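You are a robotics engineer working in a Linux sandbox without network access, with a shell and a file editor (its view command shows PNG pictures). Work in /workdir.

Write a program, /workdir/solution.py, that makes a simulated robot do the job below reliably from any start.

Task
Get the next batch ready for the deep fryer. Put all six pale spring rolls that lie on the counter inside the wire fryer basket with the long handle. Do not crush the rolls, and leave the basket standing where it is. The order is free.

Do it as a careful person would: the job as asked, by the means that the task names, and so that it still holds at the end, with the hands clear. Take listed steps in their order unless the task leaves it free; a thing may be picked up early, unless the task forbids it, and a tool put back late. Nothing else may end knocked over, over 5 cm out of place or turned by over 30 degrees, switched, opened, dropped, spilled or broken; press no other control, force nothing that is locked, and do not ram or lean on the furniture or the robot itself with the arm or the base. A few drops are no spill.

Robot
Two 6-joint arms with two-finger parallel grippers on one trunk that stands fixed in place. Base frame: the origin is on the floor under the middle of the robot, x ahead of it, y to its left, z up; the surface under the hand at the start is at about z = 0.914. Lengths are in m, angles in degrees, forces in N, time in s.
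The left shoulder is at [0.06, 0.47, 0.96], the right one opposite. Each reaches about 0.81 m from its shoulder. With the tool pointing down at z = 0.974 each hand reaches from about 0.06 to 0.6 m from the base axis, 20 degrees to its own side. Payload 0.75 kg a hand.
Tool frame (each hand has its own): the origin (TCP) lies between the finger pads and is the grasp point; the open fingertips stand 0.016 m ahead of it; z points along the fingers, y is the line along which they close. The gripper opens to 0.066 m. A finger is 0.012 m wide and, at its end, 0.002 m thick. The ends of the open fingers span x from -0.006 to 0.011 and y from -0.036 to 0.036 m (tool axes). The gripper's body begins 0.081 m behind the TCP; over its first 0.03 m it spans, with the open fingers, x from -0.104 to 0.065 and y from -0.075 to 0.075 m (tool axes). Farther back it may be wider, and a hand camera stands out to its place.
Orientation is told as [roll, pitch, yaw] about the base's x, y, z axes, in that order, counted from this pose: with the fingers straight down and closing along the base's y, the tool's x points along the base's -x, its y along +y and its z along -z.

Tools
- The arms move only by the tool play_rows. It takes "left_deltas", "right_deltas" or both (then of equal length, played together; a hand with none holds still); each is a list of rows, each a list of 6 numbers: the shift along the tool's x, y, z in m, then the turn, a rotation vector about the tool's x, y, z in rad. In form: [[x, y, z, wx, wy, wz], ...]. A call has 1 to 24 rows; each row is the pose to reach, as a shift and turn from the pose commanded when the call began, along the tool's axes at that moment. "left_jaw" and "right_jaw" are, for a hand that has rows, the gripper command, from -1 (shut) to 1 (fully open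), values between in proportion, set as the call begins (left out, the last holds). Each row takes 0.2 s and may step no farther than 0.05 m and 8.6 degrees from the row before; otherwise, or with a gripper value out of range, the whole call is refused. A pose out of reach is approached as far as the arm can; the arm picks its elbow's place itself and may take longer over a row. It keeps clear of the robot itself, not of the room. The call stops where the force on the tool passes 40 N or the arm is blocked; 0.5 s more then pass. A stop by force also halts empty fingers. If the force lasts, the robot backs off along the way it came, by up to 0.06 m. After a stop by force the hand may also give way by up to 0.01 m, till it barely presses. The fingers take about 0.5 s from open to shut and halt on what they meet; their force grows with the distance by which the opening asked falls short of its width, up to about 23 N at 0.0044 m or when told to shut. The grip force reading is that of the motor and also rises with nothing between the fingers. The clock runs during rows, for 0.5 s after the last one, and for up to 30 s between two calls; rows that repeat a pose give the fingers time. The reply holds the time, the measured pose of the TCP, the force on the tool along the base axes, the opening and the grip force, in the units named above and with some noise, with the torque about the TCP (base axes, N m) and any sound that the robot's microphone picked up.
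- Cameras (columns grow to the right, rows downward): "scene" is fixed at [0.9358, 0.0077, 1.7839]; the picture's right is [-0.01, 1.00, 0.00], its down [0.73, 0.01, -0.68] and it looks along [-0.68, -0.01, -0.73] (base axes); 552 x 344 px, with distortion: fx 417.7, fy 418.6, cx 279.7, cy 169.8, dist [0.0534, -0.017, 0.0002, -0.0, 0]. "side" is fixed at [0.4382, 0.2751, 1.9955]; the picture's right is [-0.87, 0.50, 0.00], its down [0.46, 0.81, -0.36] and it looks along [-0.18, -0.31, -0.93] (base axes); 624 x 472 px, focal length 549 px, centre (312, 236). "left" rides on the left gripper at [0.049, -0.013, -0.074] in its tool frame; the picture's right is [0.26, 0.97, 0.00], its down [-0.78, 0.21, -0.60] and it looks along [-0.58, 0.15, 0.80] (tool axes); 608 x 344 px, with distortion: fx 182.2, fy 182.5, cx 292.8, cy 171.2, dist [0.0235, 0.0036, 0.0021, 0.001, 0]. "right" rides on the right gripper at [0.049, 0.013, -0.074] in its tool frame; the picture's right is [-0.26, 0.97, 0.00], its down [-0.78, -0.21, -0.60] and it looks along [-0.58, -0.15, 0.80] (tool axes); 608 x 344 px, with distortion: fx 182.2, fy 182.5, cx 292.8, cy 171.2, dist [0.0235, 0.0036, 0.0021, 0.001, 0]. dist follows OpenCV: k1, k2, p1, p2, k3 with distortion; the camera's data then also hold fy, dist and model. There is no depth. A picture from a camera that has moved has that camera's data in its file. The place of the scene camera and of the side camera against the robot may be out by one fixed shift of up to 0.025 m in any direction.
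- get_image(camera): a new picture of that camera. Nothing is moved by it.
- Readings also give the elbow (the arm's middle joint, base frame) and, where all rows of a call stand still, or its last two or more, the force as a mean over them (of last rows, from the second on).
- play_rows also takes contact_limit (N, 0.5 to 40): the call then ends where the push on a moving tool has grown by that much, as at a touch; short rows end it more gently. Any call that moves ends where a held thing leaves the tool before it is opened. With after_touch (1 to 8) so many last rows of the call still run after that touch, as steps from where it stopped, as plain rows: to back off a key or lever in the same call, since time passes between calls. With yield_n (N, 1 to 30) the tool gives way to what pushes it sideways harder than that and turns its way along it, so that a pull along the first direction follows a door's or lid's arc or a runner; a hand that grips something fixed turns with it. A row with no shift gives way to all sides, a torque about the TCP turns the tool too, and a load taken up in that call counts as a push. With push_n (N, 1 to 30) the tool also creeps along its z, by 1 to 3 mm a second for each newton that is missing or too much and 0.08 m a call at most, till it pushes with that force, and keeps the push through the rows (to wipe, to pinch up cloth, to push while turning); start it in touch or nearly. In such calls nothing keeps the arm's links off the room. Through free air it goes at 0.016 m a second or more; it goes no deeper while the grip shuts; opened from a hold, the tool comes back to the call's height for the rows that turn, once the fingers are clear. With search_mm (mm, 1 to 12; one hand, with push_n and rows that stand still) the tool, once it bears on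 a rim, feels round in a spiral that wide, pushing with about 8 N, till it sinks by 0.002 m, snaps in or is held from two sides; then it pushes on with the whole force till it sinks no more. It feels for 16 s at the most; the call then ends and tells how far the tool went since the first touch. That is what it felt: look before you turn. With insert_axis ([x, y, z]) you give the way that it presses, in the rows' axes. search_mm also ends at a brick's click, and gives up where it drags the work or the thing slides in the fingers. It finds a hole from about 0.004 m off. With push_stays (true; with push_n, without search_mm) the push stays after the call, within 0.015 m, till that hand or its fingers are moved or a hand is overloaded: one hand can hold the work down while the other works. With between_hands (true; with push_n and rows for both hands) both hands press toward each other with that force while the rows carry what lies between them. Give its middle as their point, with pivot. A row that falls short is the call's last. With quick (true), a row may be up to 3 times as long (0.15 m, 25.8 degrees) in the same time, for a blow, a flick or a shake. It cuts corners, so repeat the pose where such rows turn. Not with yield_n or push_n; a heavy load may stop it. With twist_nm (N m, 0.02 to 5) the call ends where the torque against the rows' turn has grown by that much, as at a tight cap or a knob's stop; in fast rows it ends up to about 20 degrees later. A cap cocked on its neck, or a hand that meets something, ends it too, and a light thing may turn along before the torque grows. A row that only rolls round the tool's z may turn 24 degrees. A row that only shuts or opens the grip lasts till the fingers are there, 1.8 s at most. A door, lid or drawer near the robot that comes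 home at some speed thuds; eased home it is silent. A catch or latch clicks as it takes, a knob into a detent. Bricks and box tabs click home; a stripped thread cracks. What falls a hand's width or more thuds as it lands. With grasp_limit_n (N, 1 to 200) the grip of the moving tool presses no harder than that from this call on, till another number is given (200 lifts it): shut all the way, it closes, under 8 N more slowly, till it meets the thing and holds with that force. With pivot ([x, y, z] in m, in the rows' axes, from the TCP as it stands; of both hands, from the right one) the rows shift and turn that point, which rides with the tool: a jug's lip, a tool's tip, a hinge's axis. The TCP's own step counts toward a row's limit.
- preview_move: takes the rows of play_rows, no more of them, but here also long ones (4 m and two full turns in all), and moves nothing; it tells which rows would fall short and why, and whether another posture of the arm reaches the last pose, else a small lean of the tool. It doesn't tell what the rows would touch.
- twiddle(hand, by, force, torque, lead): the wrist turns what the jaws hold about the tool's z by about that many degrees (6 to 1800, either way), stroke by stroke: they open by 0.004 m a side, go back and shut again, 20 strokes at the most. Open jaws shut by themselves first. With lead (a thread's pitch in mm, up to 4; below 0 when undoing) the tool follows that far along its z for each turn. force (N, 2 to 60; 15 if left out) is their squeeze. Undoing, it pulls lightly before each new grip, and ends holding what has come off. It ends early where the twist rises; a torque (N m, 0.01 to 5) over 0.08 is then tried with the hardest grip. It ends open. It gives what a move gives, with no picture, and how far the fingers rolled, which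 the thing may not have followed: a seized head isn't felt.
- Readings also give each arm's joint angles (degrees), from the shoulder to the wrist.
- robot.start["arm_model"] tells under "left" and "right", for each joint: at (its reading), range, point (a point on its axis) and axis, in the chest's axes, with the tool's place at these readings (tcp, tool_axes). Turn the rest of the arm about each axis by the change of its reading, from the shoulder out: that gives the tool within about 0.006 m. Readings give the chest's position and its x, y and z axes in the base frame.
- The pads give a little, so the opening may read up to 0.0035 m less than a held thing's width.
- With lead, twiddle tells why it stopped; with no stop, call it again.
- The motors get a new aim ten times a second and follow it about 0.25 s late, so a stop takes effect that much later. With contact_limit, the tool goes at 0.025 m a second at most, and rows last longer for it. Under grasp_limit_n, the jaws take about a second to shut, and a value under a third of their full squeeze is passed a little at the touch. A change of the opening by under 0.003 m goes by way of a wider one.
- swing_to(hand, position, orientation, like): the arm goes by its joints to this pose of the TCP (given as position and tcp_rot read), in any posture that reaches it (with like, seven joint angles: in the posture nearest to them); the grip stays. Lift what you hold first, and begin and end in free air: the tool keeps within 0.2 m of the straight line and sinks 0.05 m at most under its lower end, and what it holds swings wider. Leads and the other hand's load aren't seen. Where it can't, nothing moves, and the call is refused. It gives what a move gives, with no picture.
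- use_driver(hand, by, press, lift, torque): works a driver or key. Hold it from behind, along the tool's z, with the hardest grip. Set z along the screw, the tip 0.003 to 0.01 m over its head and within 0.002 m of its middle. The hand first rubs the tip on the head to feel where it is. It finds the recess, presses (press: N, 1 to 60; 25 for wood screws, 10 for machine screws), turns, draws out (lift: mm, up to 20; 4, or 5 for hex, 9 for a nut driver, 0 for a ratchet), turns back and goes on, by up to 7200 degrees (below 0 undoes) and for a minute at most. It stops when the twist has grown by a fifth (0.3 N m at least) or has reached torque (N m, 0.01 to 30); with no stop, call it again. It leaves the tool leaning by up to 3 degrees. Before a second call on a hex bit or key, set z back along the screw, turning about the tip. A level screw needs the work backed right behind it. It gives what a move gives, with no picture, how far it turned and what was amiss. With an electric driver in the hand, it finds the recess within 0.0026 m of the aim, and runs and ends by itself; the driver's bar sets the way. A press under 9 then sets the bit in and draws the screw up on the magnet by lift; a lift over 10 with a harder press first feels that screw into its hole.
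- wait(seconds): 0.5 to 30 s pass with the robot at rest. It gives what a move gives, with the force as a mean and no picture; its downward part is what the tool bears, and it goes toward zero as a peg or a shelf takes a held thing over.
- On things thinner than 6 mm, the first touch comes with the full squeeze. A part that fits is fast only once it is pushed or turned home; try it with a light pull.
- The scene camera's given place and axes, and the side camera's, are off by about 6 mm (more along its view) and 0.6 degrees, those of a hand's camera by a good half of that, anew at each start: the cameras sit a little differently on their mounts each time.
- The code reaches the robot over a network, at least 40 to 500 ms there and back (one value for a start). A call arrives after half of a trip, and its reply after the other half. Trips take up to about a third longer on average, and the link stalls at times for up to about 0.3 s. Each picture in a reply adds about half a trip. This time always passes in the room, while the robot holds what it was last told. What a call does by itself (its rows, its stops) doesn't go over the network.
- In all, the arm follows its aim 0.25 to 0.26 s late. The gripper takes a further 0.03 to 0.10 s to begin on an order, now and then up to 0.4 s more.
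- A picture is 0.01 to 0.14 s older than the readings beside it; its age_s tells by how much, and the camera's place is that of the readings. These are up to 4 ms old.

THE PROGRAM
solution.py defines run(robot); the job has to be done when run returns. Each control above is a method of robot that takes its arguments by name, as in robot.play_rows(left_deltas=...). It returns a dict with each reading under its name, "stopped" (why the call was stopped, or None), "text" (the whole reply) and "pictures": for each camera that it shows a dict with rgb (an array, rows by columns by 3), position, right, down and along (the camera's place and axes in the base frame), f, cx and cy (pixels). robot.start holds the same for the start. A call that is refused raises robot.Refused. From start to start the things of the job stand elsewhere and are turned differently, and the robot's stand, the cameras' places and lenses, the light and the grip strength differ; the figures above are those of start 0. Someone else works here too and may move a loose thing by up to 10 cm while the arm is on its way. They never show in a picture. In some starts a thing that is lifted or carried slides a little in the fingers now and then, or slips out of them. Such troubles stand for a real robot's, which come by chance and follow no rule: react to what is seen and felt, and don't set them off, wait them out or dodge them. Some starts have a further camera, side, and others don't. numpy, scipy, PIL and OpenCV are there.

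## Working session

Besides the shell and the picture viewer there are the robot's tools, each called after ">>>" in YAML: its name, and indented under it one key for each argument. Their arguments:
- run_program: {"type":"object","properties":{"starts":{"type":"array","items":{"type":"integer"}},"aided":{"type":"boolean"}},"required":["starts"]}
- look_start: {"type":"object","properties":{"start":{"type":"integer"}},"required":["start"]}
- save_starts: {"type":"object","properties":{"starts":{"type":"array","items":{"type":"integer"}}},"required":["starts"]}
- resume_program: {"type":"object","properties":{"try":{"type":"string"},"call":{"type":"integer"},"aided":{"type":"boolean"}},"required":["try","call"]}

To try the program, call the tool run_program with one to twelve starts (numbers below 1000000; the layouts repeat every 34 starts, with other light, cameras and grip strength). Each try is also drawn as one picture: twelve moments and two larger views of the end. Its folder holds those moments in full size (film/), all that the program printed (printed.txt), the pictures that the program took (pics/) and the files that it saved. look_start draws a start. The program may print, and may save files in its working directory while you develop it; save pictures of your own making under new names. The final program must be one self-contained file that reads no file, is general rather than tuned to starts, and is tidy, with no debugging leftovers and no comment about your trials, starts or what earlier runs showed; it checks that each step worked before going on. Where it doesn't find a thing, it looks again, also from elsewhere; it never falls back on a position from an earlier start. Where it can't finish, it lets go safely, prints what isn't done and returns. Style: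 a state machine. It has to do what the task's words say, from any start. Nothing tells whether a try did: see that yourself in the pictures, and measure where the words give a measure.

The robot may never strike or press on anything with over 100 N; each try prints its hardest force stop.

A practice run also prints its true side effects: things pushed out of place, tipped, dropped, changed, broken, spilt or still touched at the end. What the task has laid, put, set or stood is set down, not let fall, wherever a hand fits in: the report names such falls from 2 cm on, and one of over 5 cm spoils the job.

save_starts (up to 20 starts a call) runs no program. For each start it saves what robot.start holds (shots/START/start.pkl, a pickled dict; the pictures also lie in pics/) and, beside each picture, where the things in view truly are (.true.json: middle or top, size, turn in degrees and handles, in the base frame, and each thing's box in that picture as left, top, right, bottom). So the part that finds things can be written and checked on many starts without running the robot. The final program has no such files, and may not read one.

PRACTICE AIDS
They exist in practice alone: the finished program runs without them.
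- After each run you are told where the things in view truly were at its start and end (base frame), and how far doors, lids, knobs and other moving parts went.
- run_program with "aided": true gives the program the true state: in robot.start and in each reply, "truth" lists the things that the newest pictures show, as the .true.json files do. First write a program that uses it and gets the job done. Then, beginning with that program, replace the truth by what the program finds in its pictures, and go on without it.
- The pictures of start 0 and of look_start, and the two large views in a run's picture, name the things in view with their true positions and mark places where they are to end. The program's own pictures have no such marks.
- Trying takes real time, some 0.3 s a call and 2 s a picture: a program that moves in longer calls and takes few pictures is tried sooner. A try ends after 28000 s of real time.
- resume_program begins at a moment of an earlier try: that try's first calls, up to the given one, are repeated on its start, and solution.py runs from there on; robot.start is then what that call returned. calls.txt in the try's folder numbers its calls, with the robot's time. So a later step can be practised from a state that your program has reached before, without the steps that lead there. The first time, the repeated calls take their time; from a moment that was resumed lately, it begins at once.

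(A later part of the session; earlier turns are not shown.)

```bash
cd /workdir; ls; wc -l dev/*.py
```

```text
dev
dev_v1
dev_v2
dev_v3
pics
runs
shots
solution.py
start0
   277 dev/arm.py
    23 dev/basket_meas.py
    18 dev/build.py
    91 dev/debug.py
     5 dev/ed.py
    20 dev/gprof.py
    44 dev/head.py
    44 dev/lib.py
   456 dev/main.py
   299 dev/plan.py
    20 dev/rep.py
    18 dev/sheet.py
     9 dev/show.py
     6 dev/t_bask.py
    49 dev/t_close.py
    16 dev/t_close2.py
    12 dev/t_close3.py
    10 dev/t_dry.py
    35 dev/t_feas.py
    13 dev/t_feat.py
    11 dev/t_feat2.py
    13 dev/t_first.py
    24 dev/t_fit.py
    13 dev/t_force.py
    19 dev/t_fric.py
    18 dev/t_gap.py
    18 dev/t_glob.py
    15 dev/t_glob2.py
     8 dev/t_grip.py
    14 dev/t_held.py
    10 dev/t_held2.py
    24 dev/t_held3.py
    23 dev/t_held4.py
    14 dev/t_hover.py
    14 dev/t_last.py
    15 dev/t_map.py
    13 dev/t_mask.py
    11 dev/t_masks.py
    32 dev/t_model.py
    22 dev/t_model2.py
    29 dev/t_model3.py
    14 dev/t_moved.py
     8 dev/t_moves.py
    12 dev/t_pile.py
    23 dev/t_pile2.py
    13 dev/t_reg.py
    28 dev/t_rolls.py
    30 dev/t_rolls2.py
    11 dev/t_sight.py
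    14 dev/t_sights.py
    27 dev/t_sim.py
    22 dev/t_tint.py
    28 dev/t_tips.py
    17 dev/t_track.py
    30 dev/t_train.py
    16 dev/t_watch.py
   493 dev/vision.py
     6 dev/x_force.py
     4 dev/x_noside.py
    37 dev/x_trouble.py
  2658 total
```

```bash
cd /workdir; cat dev/plan.py
```

```text
from vision import *

UPPER_ARM, FOREARM, HAND = 0.3059, 0.300, 0.1997
SHOULDER = {"left": np.array([0.06, 0.47, 0.96]), "right": np.array([0.06, -0.47, 0.96])}
EASY_REACH, MAX_REACH = 0.575, 0.592
PINCH, TIP_END = np.array([0.002, 0.0, 0.008]), np.array([0.002, 0.0, 0.016])
TIP_HEIGHT = 0.003
FULL_OPENING, RELEASE_OPENING = 0.066, 0.042
STAND_OFF = 0.075
REST_H = FLOOR_H + ROLL_HEIGHT / 2
UNSAFE = 0.3


def joints_of(side, position, frame):
    """Joint angles (degrees) for tool poses, and how far the wrist is from the shoulder."""
    wrist = position - HAND * frame[..., 2] - SHOULDER[side]
    reach = np.linalg.norm(wrist, axis=-1)
    swing = np.arctan2(wrist[..., 1], wrist[..., 0])
    lean = np.arccos(wrist[..., 2] / reach)
    upper = lean - np.arccos(np.clip((UPPER_ARM**2 + reach**2 - FOREARM**2) / (2 * UPPER_ARM * reach), -1, 1))
    fore = lean + np.arccos(np.clip((FOREARM**2 + reach**2 - UPPER_ARM**2) / (2 * FOREARM * reach), -1, 1))
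    rest = np.swapaxes(Rotation.from_euler("ZY", np.stack([swing, fore], -1)).as_matrix(), -1, -2) @ frame
    angles = [swing, upper, fore - upper, np.arctan2(rest[..., 1, 2], rest[..., 0, 2]),
              np.arccos(np.clip(rest[..., 2, 2], -1, 1)), np.arctan2(rest[..., 2, 1], -rest[..., 2, 0])]
    return np.degrees(np.stack(angles, -1)), reach


def pose_of(side, joints):
    """Tool position and axes for joint angles."""
    q = np.radians(joints)
    upper = Rotation.from_euler("ZY", q[..., :2]).as_matrix()
    fore = Rotation.from_euler("ZY", np.stack([q[..., 0], q[..., 1] + q[..., 2]], -1)).as_matrix()
    frame = fore @ Rotation.from_euler("ZYZ", q[..., 3:]).as_matrix()
    return SHOULDER[side] + UPPER_ARM * upper[..., 2] + FOREARM * fore[..., 2] + HAND * frame[..., 2], frame


class Kinematics:
    """Turns an arm's joint readings into the pose that its tool truly has, and back."""

    # Joint zeros (degrees), shift at the rest pose (m), shift (m) and turn (rad) of the hand camera.
    SPREAD = np.array([0.9] * 3 + [2.5] * 3 + [0.003] * 3 + [0.003] * 3 + [0.006] * 3)

    def __init__(self, side, rest, errors=np.zeros(15)):
        self.side, self.errors, self.limit = side, errors, MAX_REACH
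        self.shift = errors[6:9] + pose_of(side, rest)[0] - pose_of(side, rest + errors[:6])[0]

    def pose(self, joints):
        position, frame = pose_of(self.side, joints + self.errors[:6])
        return position + self.shift, frame

    def joints(self, position, frame):
        joints, reach = joints_of(self.side, position - self.shift, frame)
        return joints - self.errors[:6], reach

    def strain(self, position, frame):
        """Zero for poses that the arm takes with ease, and growing beyond them."""
        q, reach = self.joints(position, frame)
        angles = (over(np.abs(q[..., 3]), 75) + over(q[..., 4], 118) + over(-q[..., 4], -22)
                  + over(np.abs(q[..., 5]), 155) + over(q[..., 1], 76))
        return over(reach, self.limit) + 0.025 * over(reach, EASY_REACH) + over(-reach, -0.25) + 0.001 * angles


def hand_points(side, opening):
    """Points that outline the gripper, in the tool frame; the first four are the fingertips' corners."""
    fingers = [[0.002 + k * half_x, sign * (opening / 2 + thick), z]
               for z, half_x, thick in ((0.016, 0.006, 0.003), (0.002, 0.011, 0.009), (-0.012, 0.016, 0.015),
                                        (-0.026, 0.021, 0.021), (-0.04, 0.026, 0.027), (-0.055, 0.03, 0.028))
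               for sign in (-1, 1) for k in (-1, 1)]
    rail = [[x, y, z] for x in (-0.028, 0.028) for y in np.linspace(-0.075, 0.075, 9) for z in (-0.072, -0.095)]
    rail += [[0, y, z] for y in (-0.075, 0.075) for z in (-0.072, -0.095)]
    lens = [0.053, -0.013 if side == "left" else 0.013, -0.08] + 0.012 * np.vstack([np.eye(3), -np.eye(3)])
    block = [[x, y, z] for x, z in ((-0.1, -0.093), (-0.08, -0.102), (-0.06, -0.11), (-0.109, -0.114))
             for y in (-0.023, 0, 0.023)]
    wrist = [[x, y, z] for x in (-0.03, 0, 0.028) for y in (-0.028, 0, 0.028) if x or y
             for z in (-0.112, -0.135, -0.165, -0.2)]
    return np.vstack([fingers, rail, lens, block, wrist])


def carry(points, position, frame):
    """Tool-frame points in the base frame, for one or many poses."""
    return points @ np.swapaxes(frame, -1, -2) + position[..., None, :]


def grip_frame(heading, slope, twist, pitch):
    """Tool axes, and the roll's direction, for a roll that points along heading and dips by slope.

    The tool is turned about the roll by twist and leans along it by pitch (all in degrees).
    """
    heading, slope, twist, pitch = np.broadcast_arrays(heading, slope, twist, pitch)
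    roll = Rotation.from_euler("ZYX", np.stack([heading, slope, twist], -1), degrees=True).as_matrix()
    lean = Rotation.from_rotvec(pitch[..., None] * [0, -1, 0], degrees=True).as_matrix()
    return roll @ lean * [-1, 1, -1], roll[..., 0]


class Pile:
    """What lies in the basket, as maps of its top and of the height at which a further roll would bear on it."""

    STEP = 0.003

    def __init__(self, basket, rolls):
        self.basket = basket
        self.cells = basket.world(plane(np.arange(-50, 51) * self.STEP, np.arange(-50, 51) * self.STEP, 0))
        self.surface = np.full(self.cells.shape[:2], COUNTER_Z + FLOOR_H)
        self.bearing = np.full(self.cells.shape[:2], COUNTER_Z + REST_H)
        self.rolls = [self.add(roll) for roll in rolls]
        lowest = cv2.erode(self.bearing, np.ones((3, 3)))
        self.firm = np.where(lowest > COUNTER_Z + REST_H + 0.017, lowest, COUNTER_Z + REST_H)

    def add(self, roll):
        """Let a roll come to rest on those before it; returns it at that height."""
        heights = np.min([self.read(self.bearing, roll.spine() + aside * np.cross(UP, roll.along))
                          for aside in (-0.005, 0, 0.005)], 0)
        roll = Roll([*roll.centre[:2], (heights[:5].max() + heights[4:].max()) / 2], roll.heading)
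        share = over(1 - (roll.distance(self.cells) / ROLL_WIDTH) ** 2, 0)
        self.bearing = np.maximum(self.bearing, (share > 0) * (roll.centre[2] + ROLL_HEIGHT * np.sqrt(share)))
        self.surface = np.maximum(self.surface, roll.top(self.cells))
        return roll

    def read(self, chart, points):
        index = np.clip(np.round(self.basket.local(points)[..., :2] / self.STEP).astype(int) + 50, 0, 100)
        return chart[index[..., 0], index[..., 1]]

    def rest_height(self, centre, along):
        """The lowest height that a roll let go here may settle at; two rolls with a wide gap between them give way."""
        level = along * [1, 1, 0] / np.linalg.norm(along[..., :2], axis=-1, keepdims=True)
        aside = np.cross(UP, level)[..., None, :] * np.linspace(-0.024, 0.024, 7)[:, None]
        spine = (centre[..., None, :] + aside)[..., None, :] + level[..., None, None, :] * SPINE[:, None]
        heights = self.read(self.firm, spine)
        walled = (np.abs(self.basket.local(spine[..., 4, :])[..., :2]) > HALF - 0.014).any(-1)
        walled[..., 3] = False
        return ((heights[..., :4].max(-1) + heights[..., 5:].max(-1)) / 2 + walled).min(-1)


def survey(view, hidden, basket, rolls, most, rng):
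    """The rolls in the basket, moved to where a view from above shows them.

    Pastry that none of them accounts for is a further roll, up to the most there can be, or else one that has rolled there.
    """
    def unexplained(others):
        return signs * (1 - np.max([hidden] + [view.outline(roll.body([1.02, 1.1, 1.1])) for roll in others], 0))

    def without(k):
        return unexplained(rolls[:k] + rolls[k + 1:])

    signs = view.signs(1 - view.outline(basket.corners(REST_H, 0.004)) * view.outline(basket.corners(RIM_H, 0.004)))
    places = basket.world(plane(np.arange(-0.096, 0.1, 0.006), np.arange(-0.072, 0.075, 0.006), REST_H)).reshape(-1, 3)
    for _ in range(2):
        rolls = Pile(basket, rolls).rolls
        rest = unexplained(rolls)
        for stray in find_rolls(view, rest, places, COUNTER_Z + REST_H, rng)[:1]:
            worth = (view.outline(stray.body()) * rest).sum()
            gains = [(view.outline(roll.body()) * without(k)).sum() for k, roll in enumerate(rolls)]
            if len(rolls) < most and min(gains, default=0) >= 0:
                rolls.append(stray)
            elif min(gains, default=worth) < worth / 2:
                rolls[int(np.argmin(gains))] = stray
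        for k in reversed(range(len(rolls))):
            rolls[k] = trace_roll(view, without(k), rolls[k], rng)
    return rolls


def minimise(cost, low, high, rng, seeds=None):
    """Search a box for the lowest cost: many random trials, of which the best are improved."""
    low, high = np.array(low, float), np.array(high, float)
    trials = rng.uniform(low, high, (5000, len(low)))
    if seeds is not None:
        trials[:len(seeds)] = np.clip(seeds, low, high)
    costs = cost(trials)
    for rounds, keep in ((np.geomspace(0.1, 0.025, 12), 32), (np.geomspace(0.04, 0.003, 30), 6)):
        order = np.argsort(costs)[:keep]
        trials, costs = trials[order], costs[order]
        for size in rounds:
            steps = rng.normal(size=(keep, 640 // keep, len(low))) * rng.uniform(0.2, 1.3, (keep, 640 // keep, 1))
            near = np.clip(trials[:, None] + steps * size * (high - low), low, high)
            near[:, 0] = trials
            values = cost(near.reshape(-1, len(low))).reshape(keep, -1)
            trials, costs = near[np.arange(keep), values.argmin(1)], values.min(1)
    return trials[costs.argmin()], costs.min()


class GraspPlanner:
    """Ways to take one roll from the counter: [end, twist, opening, shift aside, pitch, offset along the roll]."""

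    PITCHES, OFFSETS = np.arange(-35, 51, 5.0), np.linspace(-0.027, 0.027, 7)
    STANCES = [(0.062, 0), (0.05, 0.004), (0.05, -0.004), (0.04, 0), (0.04, 0.005), (0.04, -0.005)]

    def __init__(self, model, roll, basket, crowding):
        self.model, self.roll, self.basket, self.crowding = model, roll, basket, crowding

    def pose(self, x):
        end, twist, opening, shift, pitch, offset = np.moveaxis(x, -1, 0)
        frame, along = grip_frame(self.roll.heading + 180 * end, 0, twist, pitch)
        position = self.roll.centre - offset[..., None] * along - frame @ PINCH + frame[..., 1] * shift[..., None]
        lowest = position[..., 2] + frame[..., 2, :] @ TIP_END - 0.007 * np.abs(frame[..., 2, 0])
        lowest -= (opening / 2 + 0.002) * np.abs(frame[..., 2, 1])
        wanted = COUNTER_Z + TIP_HEIGHT * ramp(np.abs(twist), 28, 8)
        return position + frame[..., 2] * ((wanted - lowest) / frame[..., 2, 2])[..., None], frame

    def judge(self, x):
        """Cost of each way, and its clearance from the basket; the fingertips alone may brush the mesh."""
        position, frame = self.pose(x)
        twist, opening, shift, pitch, offset = x[:, 1:].T
        shut, spread = hand_points(self.model.side, 0), hand_points(self.model.side, 1)
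        points = carry(shut + (spread - shut) * opening[:, None, None], position, frame)
        back, brush = -frame[..., 2], 0.008 * ramp(shut[:, 2], -0.026, 0.016)
        gap = np.min([(self.basket.gap(points + back[:, None] * d) + brush).min(1) for d in (0, 0.035, STAND_OFF)], 0)
        strain = self.model.strain(position, frame) + self.model.strain(position + back * STAND_OFF, frame)
        depth = TIP_END[2] - ((self.roll.centre - position) * frame[..., 2]).sum(1) + offset * np.sin(np.radians(pitch))
        cost = 20 * strain + 0.5 * over(-gap, -0.014) + 6 * over(-gap, -0.007)
        cost += 3 * over(COUNTER_Z + 0.02 - points[:, 24:, 2].min(1), 0) + 5 * over(-depth, -0.007)
        cost += 1.5 * self.crowding(points[:, :4]).max(1) + 0.4 * self.crowding(points[:, 4:8]).max(1)
        cost += 0.004 * (twist / 20) ** 2 + 0.002 * (pitch / 40) ** 2 + 0.0003 * over(pitch, 35) + 0.003 * (offset / 0.028) ** 2
        cost += 0.15 * (FULL_OPENING - opening) + 2 * over(np.abs(shift) + 0.02 - opening / 2, 0)
        return cost + UNSAFE * ((gap < 0.003) | (strain > 0.006)), gap

    def best(self, holds, ends=(0, 1)):
        """For each hold [pitch, offset]: the best way, its cost and its clearance."""
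        ways = np.array([[[end, twist, *stance, *hold] for hold in holds]
                         for end in ends for twist in range(-32, 33, 4) for stance in self.STANCES])
        parts = np.array_split(ways.reshape(-1, 6), ways.size // 12000 + 1)
        cost, gap = np.hstack([self.judge(part) for part in parts]).reshape(2, -1, len(holds))
        best, column = cost.argmin(0), np.arange(len(holds))
        return ways[best, column], cost[best, column], gap[best, column]

    def cost_of_holds(self):
        """The cost of the best way for any hold, as a function."""
        table = self.best([(pitch, offset) for pitch in self.PITCHES for offset in self.OFFSETS])[1]
        return RegularGridInterpolator((self.PITCHES, self.OFFSETS), table.reshape(len(self.PITCHES), -1))


def relay_spot(grasps, taker, spots, rng):
    """Where to lay a roll on the counter for the other arm to take it on: the cost, the hold and the roll there."""
    holds = [(pitch, 0) for pitch in range(-15, 46, 15)]
    reach = np.max([np.linalg.norm(spots[:, :2] - shoulder[:2], axis=1) for shoulder in SHOULDER.values()], 0)
    picks, options = grasps.best(holds)[1], [(np.inf, None, None)]
    for x, y, heading in spots[np.argsort(reach + rng.uniform(0, 0.06, len(spots)))[:18]]:
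        spot = Roll([x, y, ROLL_Z], heading)
        puts, takes = (GraspPlanner(model, spot, grasps.basket, grasps.crowding).best(holds)[1]
                       for model in (grasps.model, taker))
        options.append(((picks + puts).min() + takes.min(), holds[(picks + puts).argmin()], spot))
    return min(options, key=lambda option: option[0])


class SetDownPlanner:
    """Ways to lay a held roll in the basket: [u, v, heading, slope, twist, lift, pitch, offset]."""

    LOW, HIGH = [-0.095, -0.07, -200, -55, -50, 0.003], [0.095, 0.07, 200, 40, 50, 0.04]

    def __init__(self, model, margin, basket, contents, pinch=PINCH):
        self.model, self.margin, self.basket, self.pinch = model, margin, basket, pinch
        self.pile, self.points = Pile(basket, contents), hand_points(model.side, RELEASE_OPENING)

    def pose(self, x):
        u, v, heading, slope, twist, lift, pitch, offset = x.T
        frame, along = grip_frame(heading + self.basket.heading, slope, twist, pitch)
        centre = self.basket.world(np.stack([u, v, 0 * u], -1))
        spine = centre[:, None] + along[:, None] * SPINE[:, None] * 1.15
        centre[:, 2] += (self.pile.read(self.pile.bearing, spine) - spine[..., 2]).max(1) + lift
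        return centre - offset[:, None] * along - frame @ self.pinch, frame, centre, along

    def judge(self, x):
        """Cost of each way, its clearance from the basket, how far the roll's middle sinks, the arm's strain."""
        position, frame, centre, along = self.pose(x)
        points = carry(self.points, position, frame)
        gap = np.min([self.basket.gap(self.raised(points, position, rise), True).min(1) for rise in (0, 0.03, 0.06)], 0)
        gap -= self.margin
        strain = self.model.strain(position, frame)
        lying = along @ self.basket.axes
        ends = (np.abs(x[:, :2]) + np.abs(lying[:, :2]) * 0.045 + 0.016 - HALF).max(1)
        rest = self.pile.rest_height(centre, along)
        fall = centre[:, 2] - rest
        pinched = over(self.pile.read(self.pile.surface, points[:, :8]) + 0.005 - points[:, :8, 2], 0).max(1)
        cost = 20 * strain + 0.8 * over(-gap, -0.018) + 4 * over(-gap, -0.012) + 15 * over(-gap, -0.009)
        cost += 0.6 * over(ends, -0.016) + 5 * over(ends, -0.009) + 3 * pinched
        cost += 0.8 * over(fall, 0.005) + 1.5 * over(fall, 0.013) + 0.4 * x[:, 5] + 0.003 * (x[:, 3] / 20) ** 2
        cost += 0.35 * (rest - COUNTER_Z - REST_H) + 1.5 * over(rest, COUNTER_Z + REST_H + 0.026)
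        cost += 4 * over(centre[:, 2], COUNTER_Z + REST_H + 0.038)
        cost += 0.1 * (0.095 - x[:, 0]) + 0.012 * np.abs(lying[:, 0])
        return cost + UNSAFE * ((gap < 0.006) | (fall > 0.045) | (strain > 0.004)), gap, fall, strain

    def raised(self, points, position, rise):
        """The points after the arm has risen at the shoulder."""
        out = position - SHOULDER[self.model.side]
        axis = np.cross(out, UP)
        swing = Rotation.from_rotvec(axis * rise / np.square(axis).sum(-1, keepdims=True)).as_matrix()
        return (points - SHOULDER[self.model.side]) @ np.swapaxes(swing, -1, -2) + SHOULDER[self.model.side]

    def with_grasp(self, grasps, rng):
        """The best way, with the hold that suits both it and the grasp, and their cost."""
        hold_cost = grasps.cost_of_holds()
        return minimise(lambda x: self.judge(x)[0] + hold_cost(x[:, 6:]), self.LOW + [grasps.PITCHES[0], grasps.OFFSETS[0]],
                        self.HIGH + [grasps.PITCHES[-1], grasps.OFFSETS[-1]], rng)

    def with_hold(self, hold, before, rng):
        """The best way for a given hold, and its cost; one like the way chosen before is preferred."""
        def cost(x):
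            return self.judge(x)[0] + 0.004 * np.tanh(np.abs((x - before)[:, :3] / [0.03, 0.03, 40]).sum(1))

        return minimise(cost, self.LOW + hold, self.HIGH + hold, rng, before[None])
```

```bash
cd /workdir; cat dev/main.py
```

```text
from arm import *
from enum import Enum, auto

ROLL_COUNT = 6
MAX_STEPS, MAX_SETBACKS, MAX_CALIBRATIONS, MAX_DETOURS = 160, 5, 5, 2
CLEAR_SCORE, FAINT_SCORE = 0.66, 0.5
EASY_COST, FAIR_COST, RELAY_COST = 0.05, 0.1, 0.03
COUNTER_PLACES = plane(np.arange(0.15, 0.85, 0.006), np.arange(-0.65, 0.65, 0.006), ROLL_Z).reshape(-1, 3)
PATCH = plane([-0.08, 0, 0.08], [-0.07, 0, 0.07], 0.0).reshape(-1, 3)


class State(Enum):
    FIND_BASKET = auto()
    CALIBRATE = auto()
    CHOOSE = auto()
    SEARCH = auto()
    APPROACH = auto()
    GRASP = auto()
    CARRY = auto()
    SET_DOWN = auto()
    LAY_ASIDE = auto()
    INSPECT = auto()
    RECOVER = auto()
    FINISH = auto()
    DONE = auto()


class Plan:
    """Which arm takes a roll with which hold, and its place in the basket or else its spot on the counter."""

    def __init__(self, cost, arm, roll, hold, place=None, spot=None):
        self.cost, self.arm, self.roll, self.hold, self.place, self.spot = cost, arm, roll, hold, place, spot
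        self.way = self.goal = self.lying = None
        self.detours = 0


class Job:
    """The state machine: each state is the method of its name, and returns the next state."""

    def __init__(self, robot):
        self.robot, self.rng = robot, np.random.default_rng(0)
        self.arms = [Arm(robot, side) for side in SHOULDER]
        self.cameras = [FixedCamera(robot, name, self.rng) for name in robot.start["pictures"] if name not in SHOULDER]
        self.counter, self.waiting, self.laid, self.setbacks, self.relayed = Counter(), [], [], [], []
        self.basket = self.guess = self.arm = self.plan = None
        self.calibrated, self.calibrations, self.set_downs, self.slips = False, 0, 0, 0

    def run(self):
        state = State.FIND_BASKET
        for step in range(MAX_STEPS + 5):
            try:
                state = getattr(self, state.name.lower())()
            except (Stopped, self.robot.Refused, ValueError) as reason:
                print(f"{state.name} was cut short: {reason}")
                if state in (State.APPROACH, State.GRASP):
                    self.setbacks.append(self.plan.roll)
                if state is State.SET_DOWN and self.arm.held and self.arm.width > HELD_WIDTHS[0]:
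                    self.arm.margin += 0.003
                state = State.RECOVER
            if state is State.DONE:
                break
            if step >= MAX_STEPS and state is not State.RECOVER:
                state = State.FINISH
        self.report()

    def report(self):
        if len(self.laid) >= ROLL_COUNT and not self.clear_rolls():
            print(f"Done: {ROLL_COUNT} rolls are in the basket.")
            return
        print(f"Not done: {len(self.laid)} of {ROLL_COUNT} rolls are known to be in the basket.")
        if not self.calibrated:
            print("The basket could not be located.")
        for roll in self.clear_rolls():
            print(f"A roll seems to lie at {roll.centre.round(3)}.")

    # Seeing

    def note(self, view):
        """Bring the list of waiting rolls up to date with a view; returns the rolls that it shows."""
        signs = view.signs(view.basket_outline(self.basket))
        ray = view.position - COUNTER_PLACES
        places = COUNTER_PLACES[(np.linalg.norm(ray[:, :2], axis=1) < 1.8 * ray[:, 2]) & (ray @ view.axes[2] < 0)]
        found = [roll for roll in find_rolls(view, signs, places, ROLL_Z, self.rng) if roll.score > FAINT_SCORE]
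        self.waiting = [old for old in self.waiting
                        if roll_fit(view, signs, np.array([[*old.centre[:2], old.heading]]), ROLL_Z)[0][0] > -0.6]
        for roll in found:
            self.remember(roll)
        return found

    def remember(self, roll):
        """Put a roll on the waiting list, in place of earlier sightings of it unless they are more exact."""
        same = [old for old in self.waiting if old.distance(roll.centre) < 0.022]
        roll.score = max(other.score for other in same + [roll])
        if roll.exact or not any(old.exact and old.distance(roll.spine()[1:-1]).max() < 0.012 for old in same):
            self.waiting = [old for old in self.waiting if old not in same] + [roll]

    def note_close(self, arm, view):
        """As note, for a hand camera, which also shows what else lies about."""
        self.counter.add(view, np.maximum(view.basket_outline(self.basket), arm.fingers()))
        return self.note(view)

    def look_at(self, arm, points, aside=0.1):
        """Bring a hand camera over these points and take a picture."""
        self.use(arm)
        choices = arm.viewpoints(points, aside, self.rng)[:15]
        arm.travel(choices[np.abs(choices - arm.joints).max(1).argmin()], self.basket)
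        return arm.look()

    def basket_moved(self, views=None):
        """What the fixed cameras tell of the basket: True if it has moved, False if not, None if they can't tell."""
        for camera in sorted(self.cameras, key=lambda camera: -camera.share):
            moved = camera.watch(views[camera] if views else camera.look())
            if moved:
                self.guess = camera.basket
            if moved is not None:
                return moved
        return None

    def move_basket(self, new):
        """Note a new place of the basket, with the rolls in it."""
        old, self.basket, self.guess = self.basket, new, new
        self.laid = [Roll(new.world(old.local(roll.centre)), roll.heading + new.heading - old.heading) for roll in self.laid]

    def sight_roll(self, within):
        """Look for the chosen roll with the hand camera, at most so far from where it was; None if it is not there."""
        view, old = self.arm.look(), self.plan.roll
        near = [roll for roll in self.note_close(self.arm, view) if old.distance(roll.centre) < within]
        signs = view.signs(np.maximum(view.basket_outline(self.basket), self.arm.fingers()))
        for guess in sorted(near, key=lambda roll: old.distance(roll.centre)) + [old]:
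            roll = trace_roll(view, signs, guess, self.rng)
            if stands_out(view, signs, roll):
                heading = old.heading + (roll.heading - old.heading + 90) % 180 - 90
                self.plan.roll = Roll(roll.centre, heading, exact=True)
                self.remember(self.plan.roll)
                return self.plan.roll
        return None

    # Deciding

    def use(self, arm):
        """Make this the working arm; the other waits at its home."""
        if self.arm not in (None, arm):
            self.arm.travel(self.arm.home, self.basket)
        self.arm = arm

    def arms_by_distance(self, point):
        return sorted(self.arms, key=lambda arm: np.linalg.norm(point - SHOULDER[arm.side]))

    def failures(self, roll):
        return sum(other.distance(roll.centre) < 0.015 for other in self.setbacks)

    def clear_rolls(self):
        return [roll for roll in self.waiting if roll.score > CLEAR_SCORE]

    def candidates(self):
        """The rolls that are worth a try; first those of the arm that has the farther way into the basket."""
        def urgency(roll):
            reach = np.linalg.norm(self.basket.origin - SHOULDER[self.arms_by_distance(roll.centre)[0].side])
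            return self.failures(roll), -reach, -self.basket.gap(roll.spine()).min()

        rolls = [roll for roll in self.clear_rolls() if self.failures(roll) < MAX_SETBACKS]
        return sorted(rolls, key=urgency) if self.set_downs < ROLL_COUNT else []

    def grasp_planner(self, arm, roll):
        others = [other for other in self.waiting if other.distance(roll.centre) > 0.015]
        return GraspPlanner(arm.model, roll, self.basket, self.counter.crowding(others))

    def plan_for(self, roll):
        """The best plan for a roll: straight into the basket, or by way of the counter and the arm that is nearer to it."""
        plans = []
        for arm in self.arms_by_distance(roll.centre):
            planner = SetDownPlanner(arm.model, arm.margin, self.basket, self.laid)
            place, cost = planner.with_grasp(self.grasp_planner(arm, roll), self.rng)
            plans.append(Plan(cost, arm, roll, place[6:], place=place))
            if cost < EASY_COST:
                return plans[-1]
        taker, giver = self.arms_by_distance(self.basket.origin)
        if giver is plans[0].arm and all(other.distance(roll.centre) > 0.03 for other in self.relayed):
            spots = self.counter.free_spots(self.waiting, self.basket)
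            cost, hold, spot = relay_spot(self.grasp_planner(giver, roll), taker.model, spots, self.rng)
            plans.append(Plan(cost + RELAY_COST, giver, roll, hold, spot=spot))
        return min(plans, key=lambda plan: plan.cost)

    # States

    def find_basket(self):
        """Search the fixed cameras' pictures for the basket, and then the hand cameras'."""
        self.calibrated, self.calibrations = False, self.calibrations + 1
        if self.calibrations > MAX_CALIBRATIONS:
            return State.FINISH
        self.use(None)
        sightings = [search_basket(camera.look(), self.rng) for camera in self.cameras]
        good = [sighting for sighting in sightings if sighting.share > BASKET_SHARE]
        for arm, share in [(arm, share) for arm in self.arms for share in (0.0, 0.5)]:
            if not good:
                view = self.look_at(arm, 1.5 * PATCH + [0.45, share * SHOULDER[arm.side][1], COUNTER_Z])
                good = [sighting for sighting in [search_basket(view, self.rng)] if sighting.share > BASKET_SHARE]
        if not good:
            return State.FIND_BASKET
        best = max(good, key=lambda sighting: sighting.found).basket
        good = [sighting for sighting in good if np.linalg.norm(sighting.origin - best.origin) < 0.08]
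        self.move_basket(Basket(*np.mean([sighting.origin[:2] for sighting in good], 0), best.heading))
        for camera, sighting in zip(self.cameras, sightings):
            if sighting in good:
                camera.register(sighting, self.basket)
        return State.CALIBRATE

    def calibrate(self):
        """Look at the basket from several poses of each arm: that tells its place and the arms' errors."""
        sightings, basket = [], self.basket
        for arm in self.arms_by_distance(basket.origin):
            self.use(arm)
            choices = arm.viewpoints(basket.world(WIRE_ENDS[WIRE_KIND < 3].mean(1)), 0.16, self.rng)
            visited, taken = [arm.home], 0
            while taken < 5 and len(visited) < 10:
                novelty = np.linalg.norm((choices[:, None] - visited) / [12, 20, 30, 35, 30, 90], axis=2).min(1)
                visited.append(choices[novelty.argmax()])
                arm.travel(visited[-1], basket)
                view = arm.look()
                arm.brightest = np.maximum(arm.brightest, view.shade)
                turns, shifts, tries = [(3, 0.02, 12), (3, 0.015, 6), (1.5, 0.008, 4)][min(taken, 2)]
                sighting = Sighting(view, basket, arm.pose()[0], turns, shifts, self.rng, tries)
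                if sighting.share > 0.48:
                    sightings.append((arm, sighting))
                    basket, misfits = fit_arms(self.arms, sightings, self.basket)
                    if max(misfits) > 2.5 and taken >= 2:
                        del sightings[int(np.argmax(misfits))]
                        basket, misfits = fit_arms(self.arms, sightings, self.basket)
                taken = sum(owner is arm for owner, _ in sightings)
            if taken < 4:
                return State.FIND_BASKET
        self.use(None)
        views = {camera: camera.look() for camera in self.cameras}
        if self.basket_moved(views):
            return State.FIND_BASKET
        self.move_basket(basket)
        self.calibrated = True
        for camera, view in views.items():
            camera.register(Sighting(view, basket, basket.origin, 0.6, 0.015, self.rng, 5), basket)
            view.position, view.axes = camera.pose
            self.counter.add(view, view.basket_outline(basket))
        for arm, sighting in sightings:
            sighting.view.position, sighting.view.axes = arm.camera(sighting.view.joints, arm.model)
            self.note_close(arm, sighting.view)
        return State.CHOOSE

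    def choose(self):
        """Pick the next roll and plan its way."""
        views = {camera: camera.look() for camera in self.cameras}
        if self.basket_moved(views):
            return State.INSPECT
        for view in views.values():
            self.note(view)
        plans = []
        for roll in self.candidates():
            if all(plan.cost > FAIR_COST for plan in plans):
                plans.append(self.plan_for(roll))
        if not plans:
            return State.SEARCH
        self.plan = min(plans, key=lambda plan: plan.cost)
        if self.plan.cost > UNSAFE:
            self.setbacks += [plan.roll for plan in plans] * 2
            return State.CHOOSE
        self.use(self.plan.arm)
        return State.APPROACH

    def search(self):
        """No roll is in sight: look again with the arms out of the way, and if one is missing, from close by."""
        self.use(None)
        if self.set_downs < ROLL_COUNT:
            for camera in self.cameras:
                self.note(camera.look())
        faint = [roll.centre for roll in sorted(self.waiting, key=lambda roll: -roll.score)[:3]]
        around = [(-0.17, 0), (0, 0.17), (0.2, 0.12), (0, 0.36), (0, -0.17), (0.2, -0.12), (0, -0.36)]
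        for middle in faint + [self.basket.world(np.array([u, v, 0])) for u, v in around]:
            if not self.candidates() and self.set_downs < ROLL_COUNT:
                arm = self.arms_by_distance(middle)[0]
                self.note_close(arm, self.look_at(arm, middle + PATCH, 0.05))
        return State.CHOOSE if self.candidates() else State.FINISH

    def aim(self, ends):
        """Choose the way to take the planned roll as it now lies; returns the tool's pose and the way's cost."""
        planner = self.grasp_planner(self.arm, self.plan.roll)
        ways, costs, _ = planner.best([self.plan.hold], ends)
        self.plan.way = ways[0]
        return *planner.pose(ways[0]), costs[0]

    def approach(self):
        """Bring the open hand over the roll, until its camera shows the roll lined up with the fingers."""
        arm, plan = self.arm, self.plan
        position, frame, expected = self.aim((0, 1))
        for _ in range(3):
            guessed = not plan.roll.exact
            arm.travel(arm.model.joints(position - STAND_OFF * frame[:, 2], frame)[0], self.basket)
            if not self.sight_roll(0.045):
                break
            (position, frame, cost), (here, axes) = self.aim([plan.way[0]]), arm.pose()
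            if guessed and cost > expected + 0.02:
                return State.CHOOSE
            if cost > UNSAFE:
                break
            if np.linalg.norm(position - STAND_OFF * frame[:, 2] - here) < 0.025 and np.trace(axes.T @ frame) > 2.95:
                return State.INSPECT if self.basket_moved() else State.GRASP
        self.setbacks.append(plan.roll)
        return State.CHOOSE

    def grasp(self):
        """Go down round the roll, close gently on it, and lift it."""
        arm, plan = self.arm, self.plan
        position, frame = self.grasp_planner(arm, plan.roll).pose(plan.way)
        for tolerance in (0.005, 0.006, 0.008):
            if abs(min(arm.width, 0.062) - plan.way[2]) > 0.003:
                arm.jaw(plan.way[2])
            arm.straight(position - 0.055 * frame[:, 2], frame)
            arm.straight(position - 0.03 * frame[:, 2], frame)
            aimed, seen = plan.roll, self.sight_roll(0.025)
            if not seen:
                break
            aside, along = aimed.distance(seen.spine()[2:-2]).max(), abs((seen.centre - aimed.centre) @ aimed.along)
            if aside < tolerance and along < 0.01:
                self.pinch(position, frame)
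                break
            *pose, cost = self.aim([plan.way[0]])
            if cost > UNSAFE:
                break
            position, frame = pose
        arm.straight(position - 0.06 * frame[:, 2], frame)
        if arm.held:
            return State.LAY_ASIDE if plan.spot else State.CARRY
        arm.jaw(FULL_OPENING)
        self.setbacks.append(plan.roll)
        return State.CHOOSE

    def pinch(self, position, frame):
        """The last of the way down, and the grip; the fingers open again unless they stop at a roll's width."""
        arm, roll, way = self.arm, self.plan.roll, self.plan.way
        arm.straight(position - 0.012 * frame[:, 2], frame, 0.012)
        arm.straight(position - 0.003 * UP, frame, 0.008, learn=False)
        arm.close()
        if HELD_WIDTHS[0] < arm.width < HELD_WIDTHS[1]:
            here, axes = arm.pose()
            arm.held = Held(arm, (roll.centre - here) @ axes, (1 - 2 * way[0]) * roll.along @ axes)
            self.waiting = [other for other in self.waiting if other.distance(roll.centre) > 0.015]
            self.counter.vacate(roll)
        else:
            arm.jaw(way[2])

    def check_hold(self):
        """See that the roll is still in the fingers; returns how far it has slid."""
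        if self.arm.width < HELD_WIDTHS[0]:
            raise Stopped("the roll has slipped out")
        return self.arm.held.follow(self.rng)

    def carry(self):
        """Bring the roll over its place, until it has stayed still in the fingers and the basket on the counter."""
        arm, plan = self.arm, self.plan
        for _ in range(4):
            planner = SetDownPlanner(arm.model, arm.margin, self.basket, self.laid, arm.held.middle())
            plan.place, cost = planner.with_hold([arm.held.at[2], 0], plan.place, self.rng)
            if cost > UNSAFE:
                self.setbacks.append(plan.roll)
                return State.LAY_ASIDE
            position, frame, centre, _ = (values[0] for values in planner.pose(plan.place[None]))
            plan.lying = Roll(centre, plan.place[2] + self.basket.heading)
            plan.goal = arm.model.joints(position, frame)[0]
            arm.travel(plan.goal + arm.headroom(plan.goal[None], self.basket)[0] * RAISE, self.basket)
            if self.check_hold() < 0.006:
                break
        moved = self.basket_moved()
        if plan.detours < (MAX_DETOURS if moved else moved is None):
            plan.detours += 1
            return State.INSPECT
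        return State.SET_DOWN

    def set_down(self):
        """Lower the roll to its place, open the fingers a little, and leave the basket the way they came."""
        arm, goal, hover = self.arm, self.plan.goal, self.arm.joints
        for rise in (6.5, 3.8, 1.6):
            arm.follow([goal + min(rise, (goal - hover)[1]) * RAISE], 0.02)
        arm.follow([goal], 0.008, learn=False)
        arm.jaw(RELEASE_OPENING)
        arm.held = None
        self.laid.append(self.plan.lying)
        self.set_downs += 1
        arm.rise(3, 0.015)
        arm.rise((arm.joints - hover)[1], 0.03)
        arm.jaw(FULL_OPENING)
        return State.INSPECT

    def lay_aside(self):
        """Lay the held roll on the counter: at the spot planned for it, or else where it lay."""
        arm, spot = self.arm, self.plan.spot or self.plan.roll
        planner = self.grasp_planner(arm, spot)
        for _ in range(3):
            way = planner.best([arm.held.hold()])[0][0]
            position, frame = planner.pose(way)
            position = position + UP * (0.002 + over(ROLL_Z - (position + frame @ arm.held.middle())[2], 0))
            arm.travel(arm.model.joints(position - STAND_OFF * frame[:, 2], frame)[0], self.basket)
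            if self.check_hold() < 0.006:
                break
        for back in (0.055, 0.03, 0.012):
            arm.straight(position - back * frame[:, 2], frame)
        arm.straight(position, frame, 0.008, learn=False)
        arm.jaw(way[2])
        arm.held = None
        self.remember(spot)
        self.relayed.append(spot)
        arm.straight(position - STAND_OFF * frame[:, 2], frame)
        arm.jaw(FULL_OPENING)
        return State.CHOOSE if self.calibrated else State.FIND_BASKET

    def inspect(self):
        """Look into the basket from above: measure where it stands and how the rolls lie in it."""
        for attempt in range(3):
            arm = self.arm if self.arm and (self.arm.held or not attempt) else self.arms_by_distance(self.guess.origin)[0]
            view = self.look_at(arm, np.vstack([self.guess.corners(0, 0.01), self.guess.world(PATCH)]), 0.03)
            seen = Sighting(view, self.guess, self.guess.origin, [0.4, 0.4, 2], [0.008, 0.008, 0.002], self.rng)
            if seen.share > 0.55:
                if self.guess is not self.basket or seen.basket.distance(self.basket) > 0.013:
                    self.move_basket(seen.basket)
                self.guess = self.basket
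                if arm.held:
                    return State.CARRY if self.plan.place is not None else State.LAY_ASIDE
                most = min(self.set_downs + self.slips, ROLL_COUNT - len(self.clear_rolls()))
                self.laid = survey(view, arm.fingers(), self.basket, self.laid, most, self.rng)
                self.note_close(arm, view)
                return State.CHOOSE
            other = search_basket(view, self.rng)
            if other.share > BASKET_SHARE and other.found > seen.found:
                self.guess = other.basket
        self.calibrated = False
        return State.LAY_ASIDE if self.arm.held else State.FIND_BASKET

    def recover(self):
        """After a move was cut short: rise clear of everything and see what the hand holds."""
        arm = self.arm
        if arm:
            arm.rise(arm.headroom(arm.joints[None], self.basket)[0] + 1, 0.02)
            if arm.held and arm.width > HELD_WIDTHS[0]:
                self.check_hold()
                return State.INSPECT
            self.slips += bool(arm.held)
            arm.held = None
            arm.jaw(FULL_OPENING)
        return State.INSPECT if self.calibrated else State.FIND_BASKET

    def finish(self):
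        """Lay down a roll that is still held, and take the arm home."""
        if self.arm and self.arm.held:
            self.lay_aside()
        self.use(None)
        return State.DONE


def run(robot):
    Job(robot).run()
```

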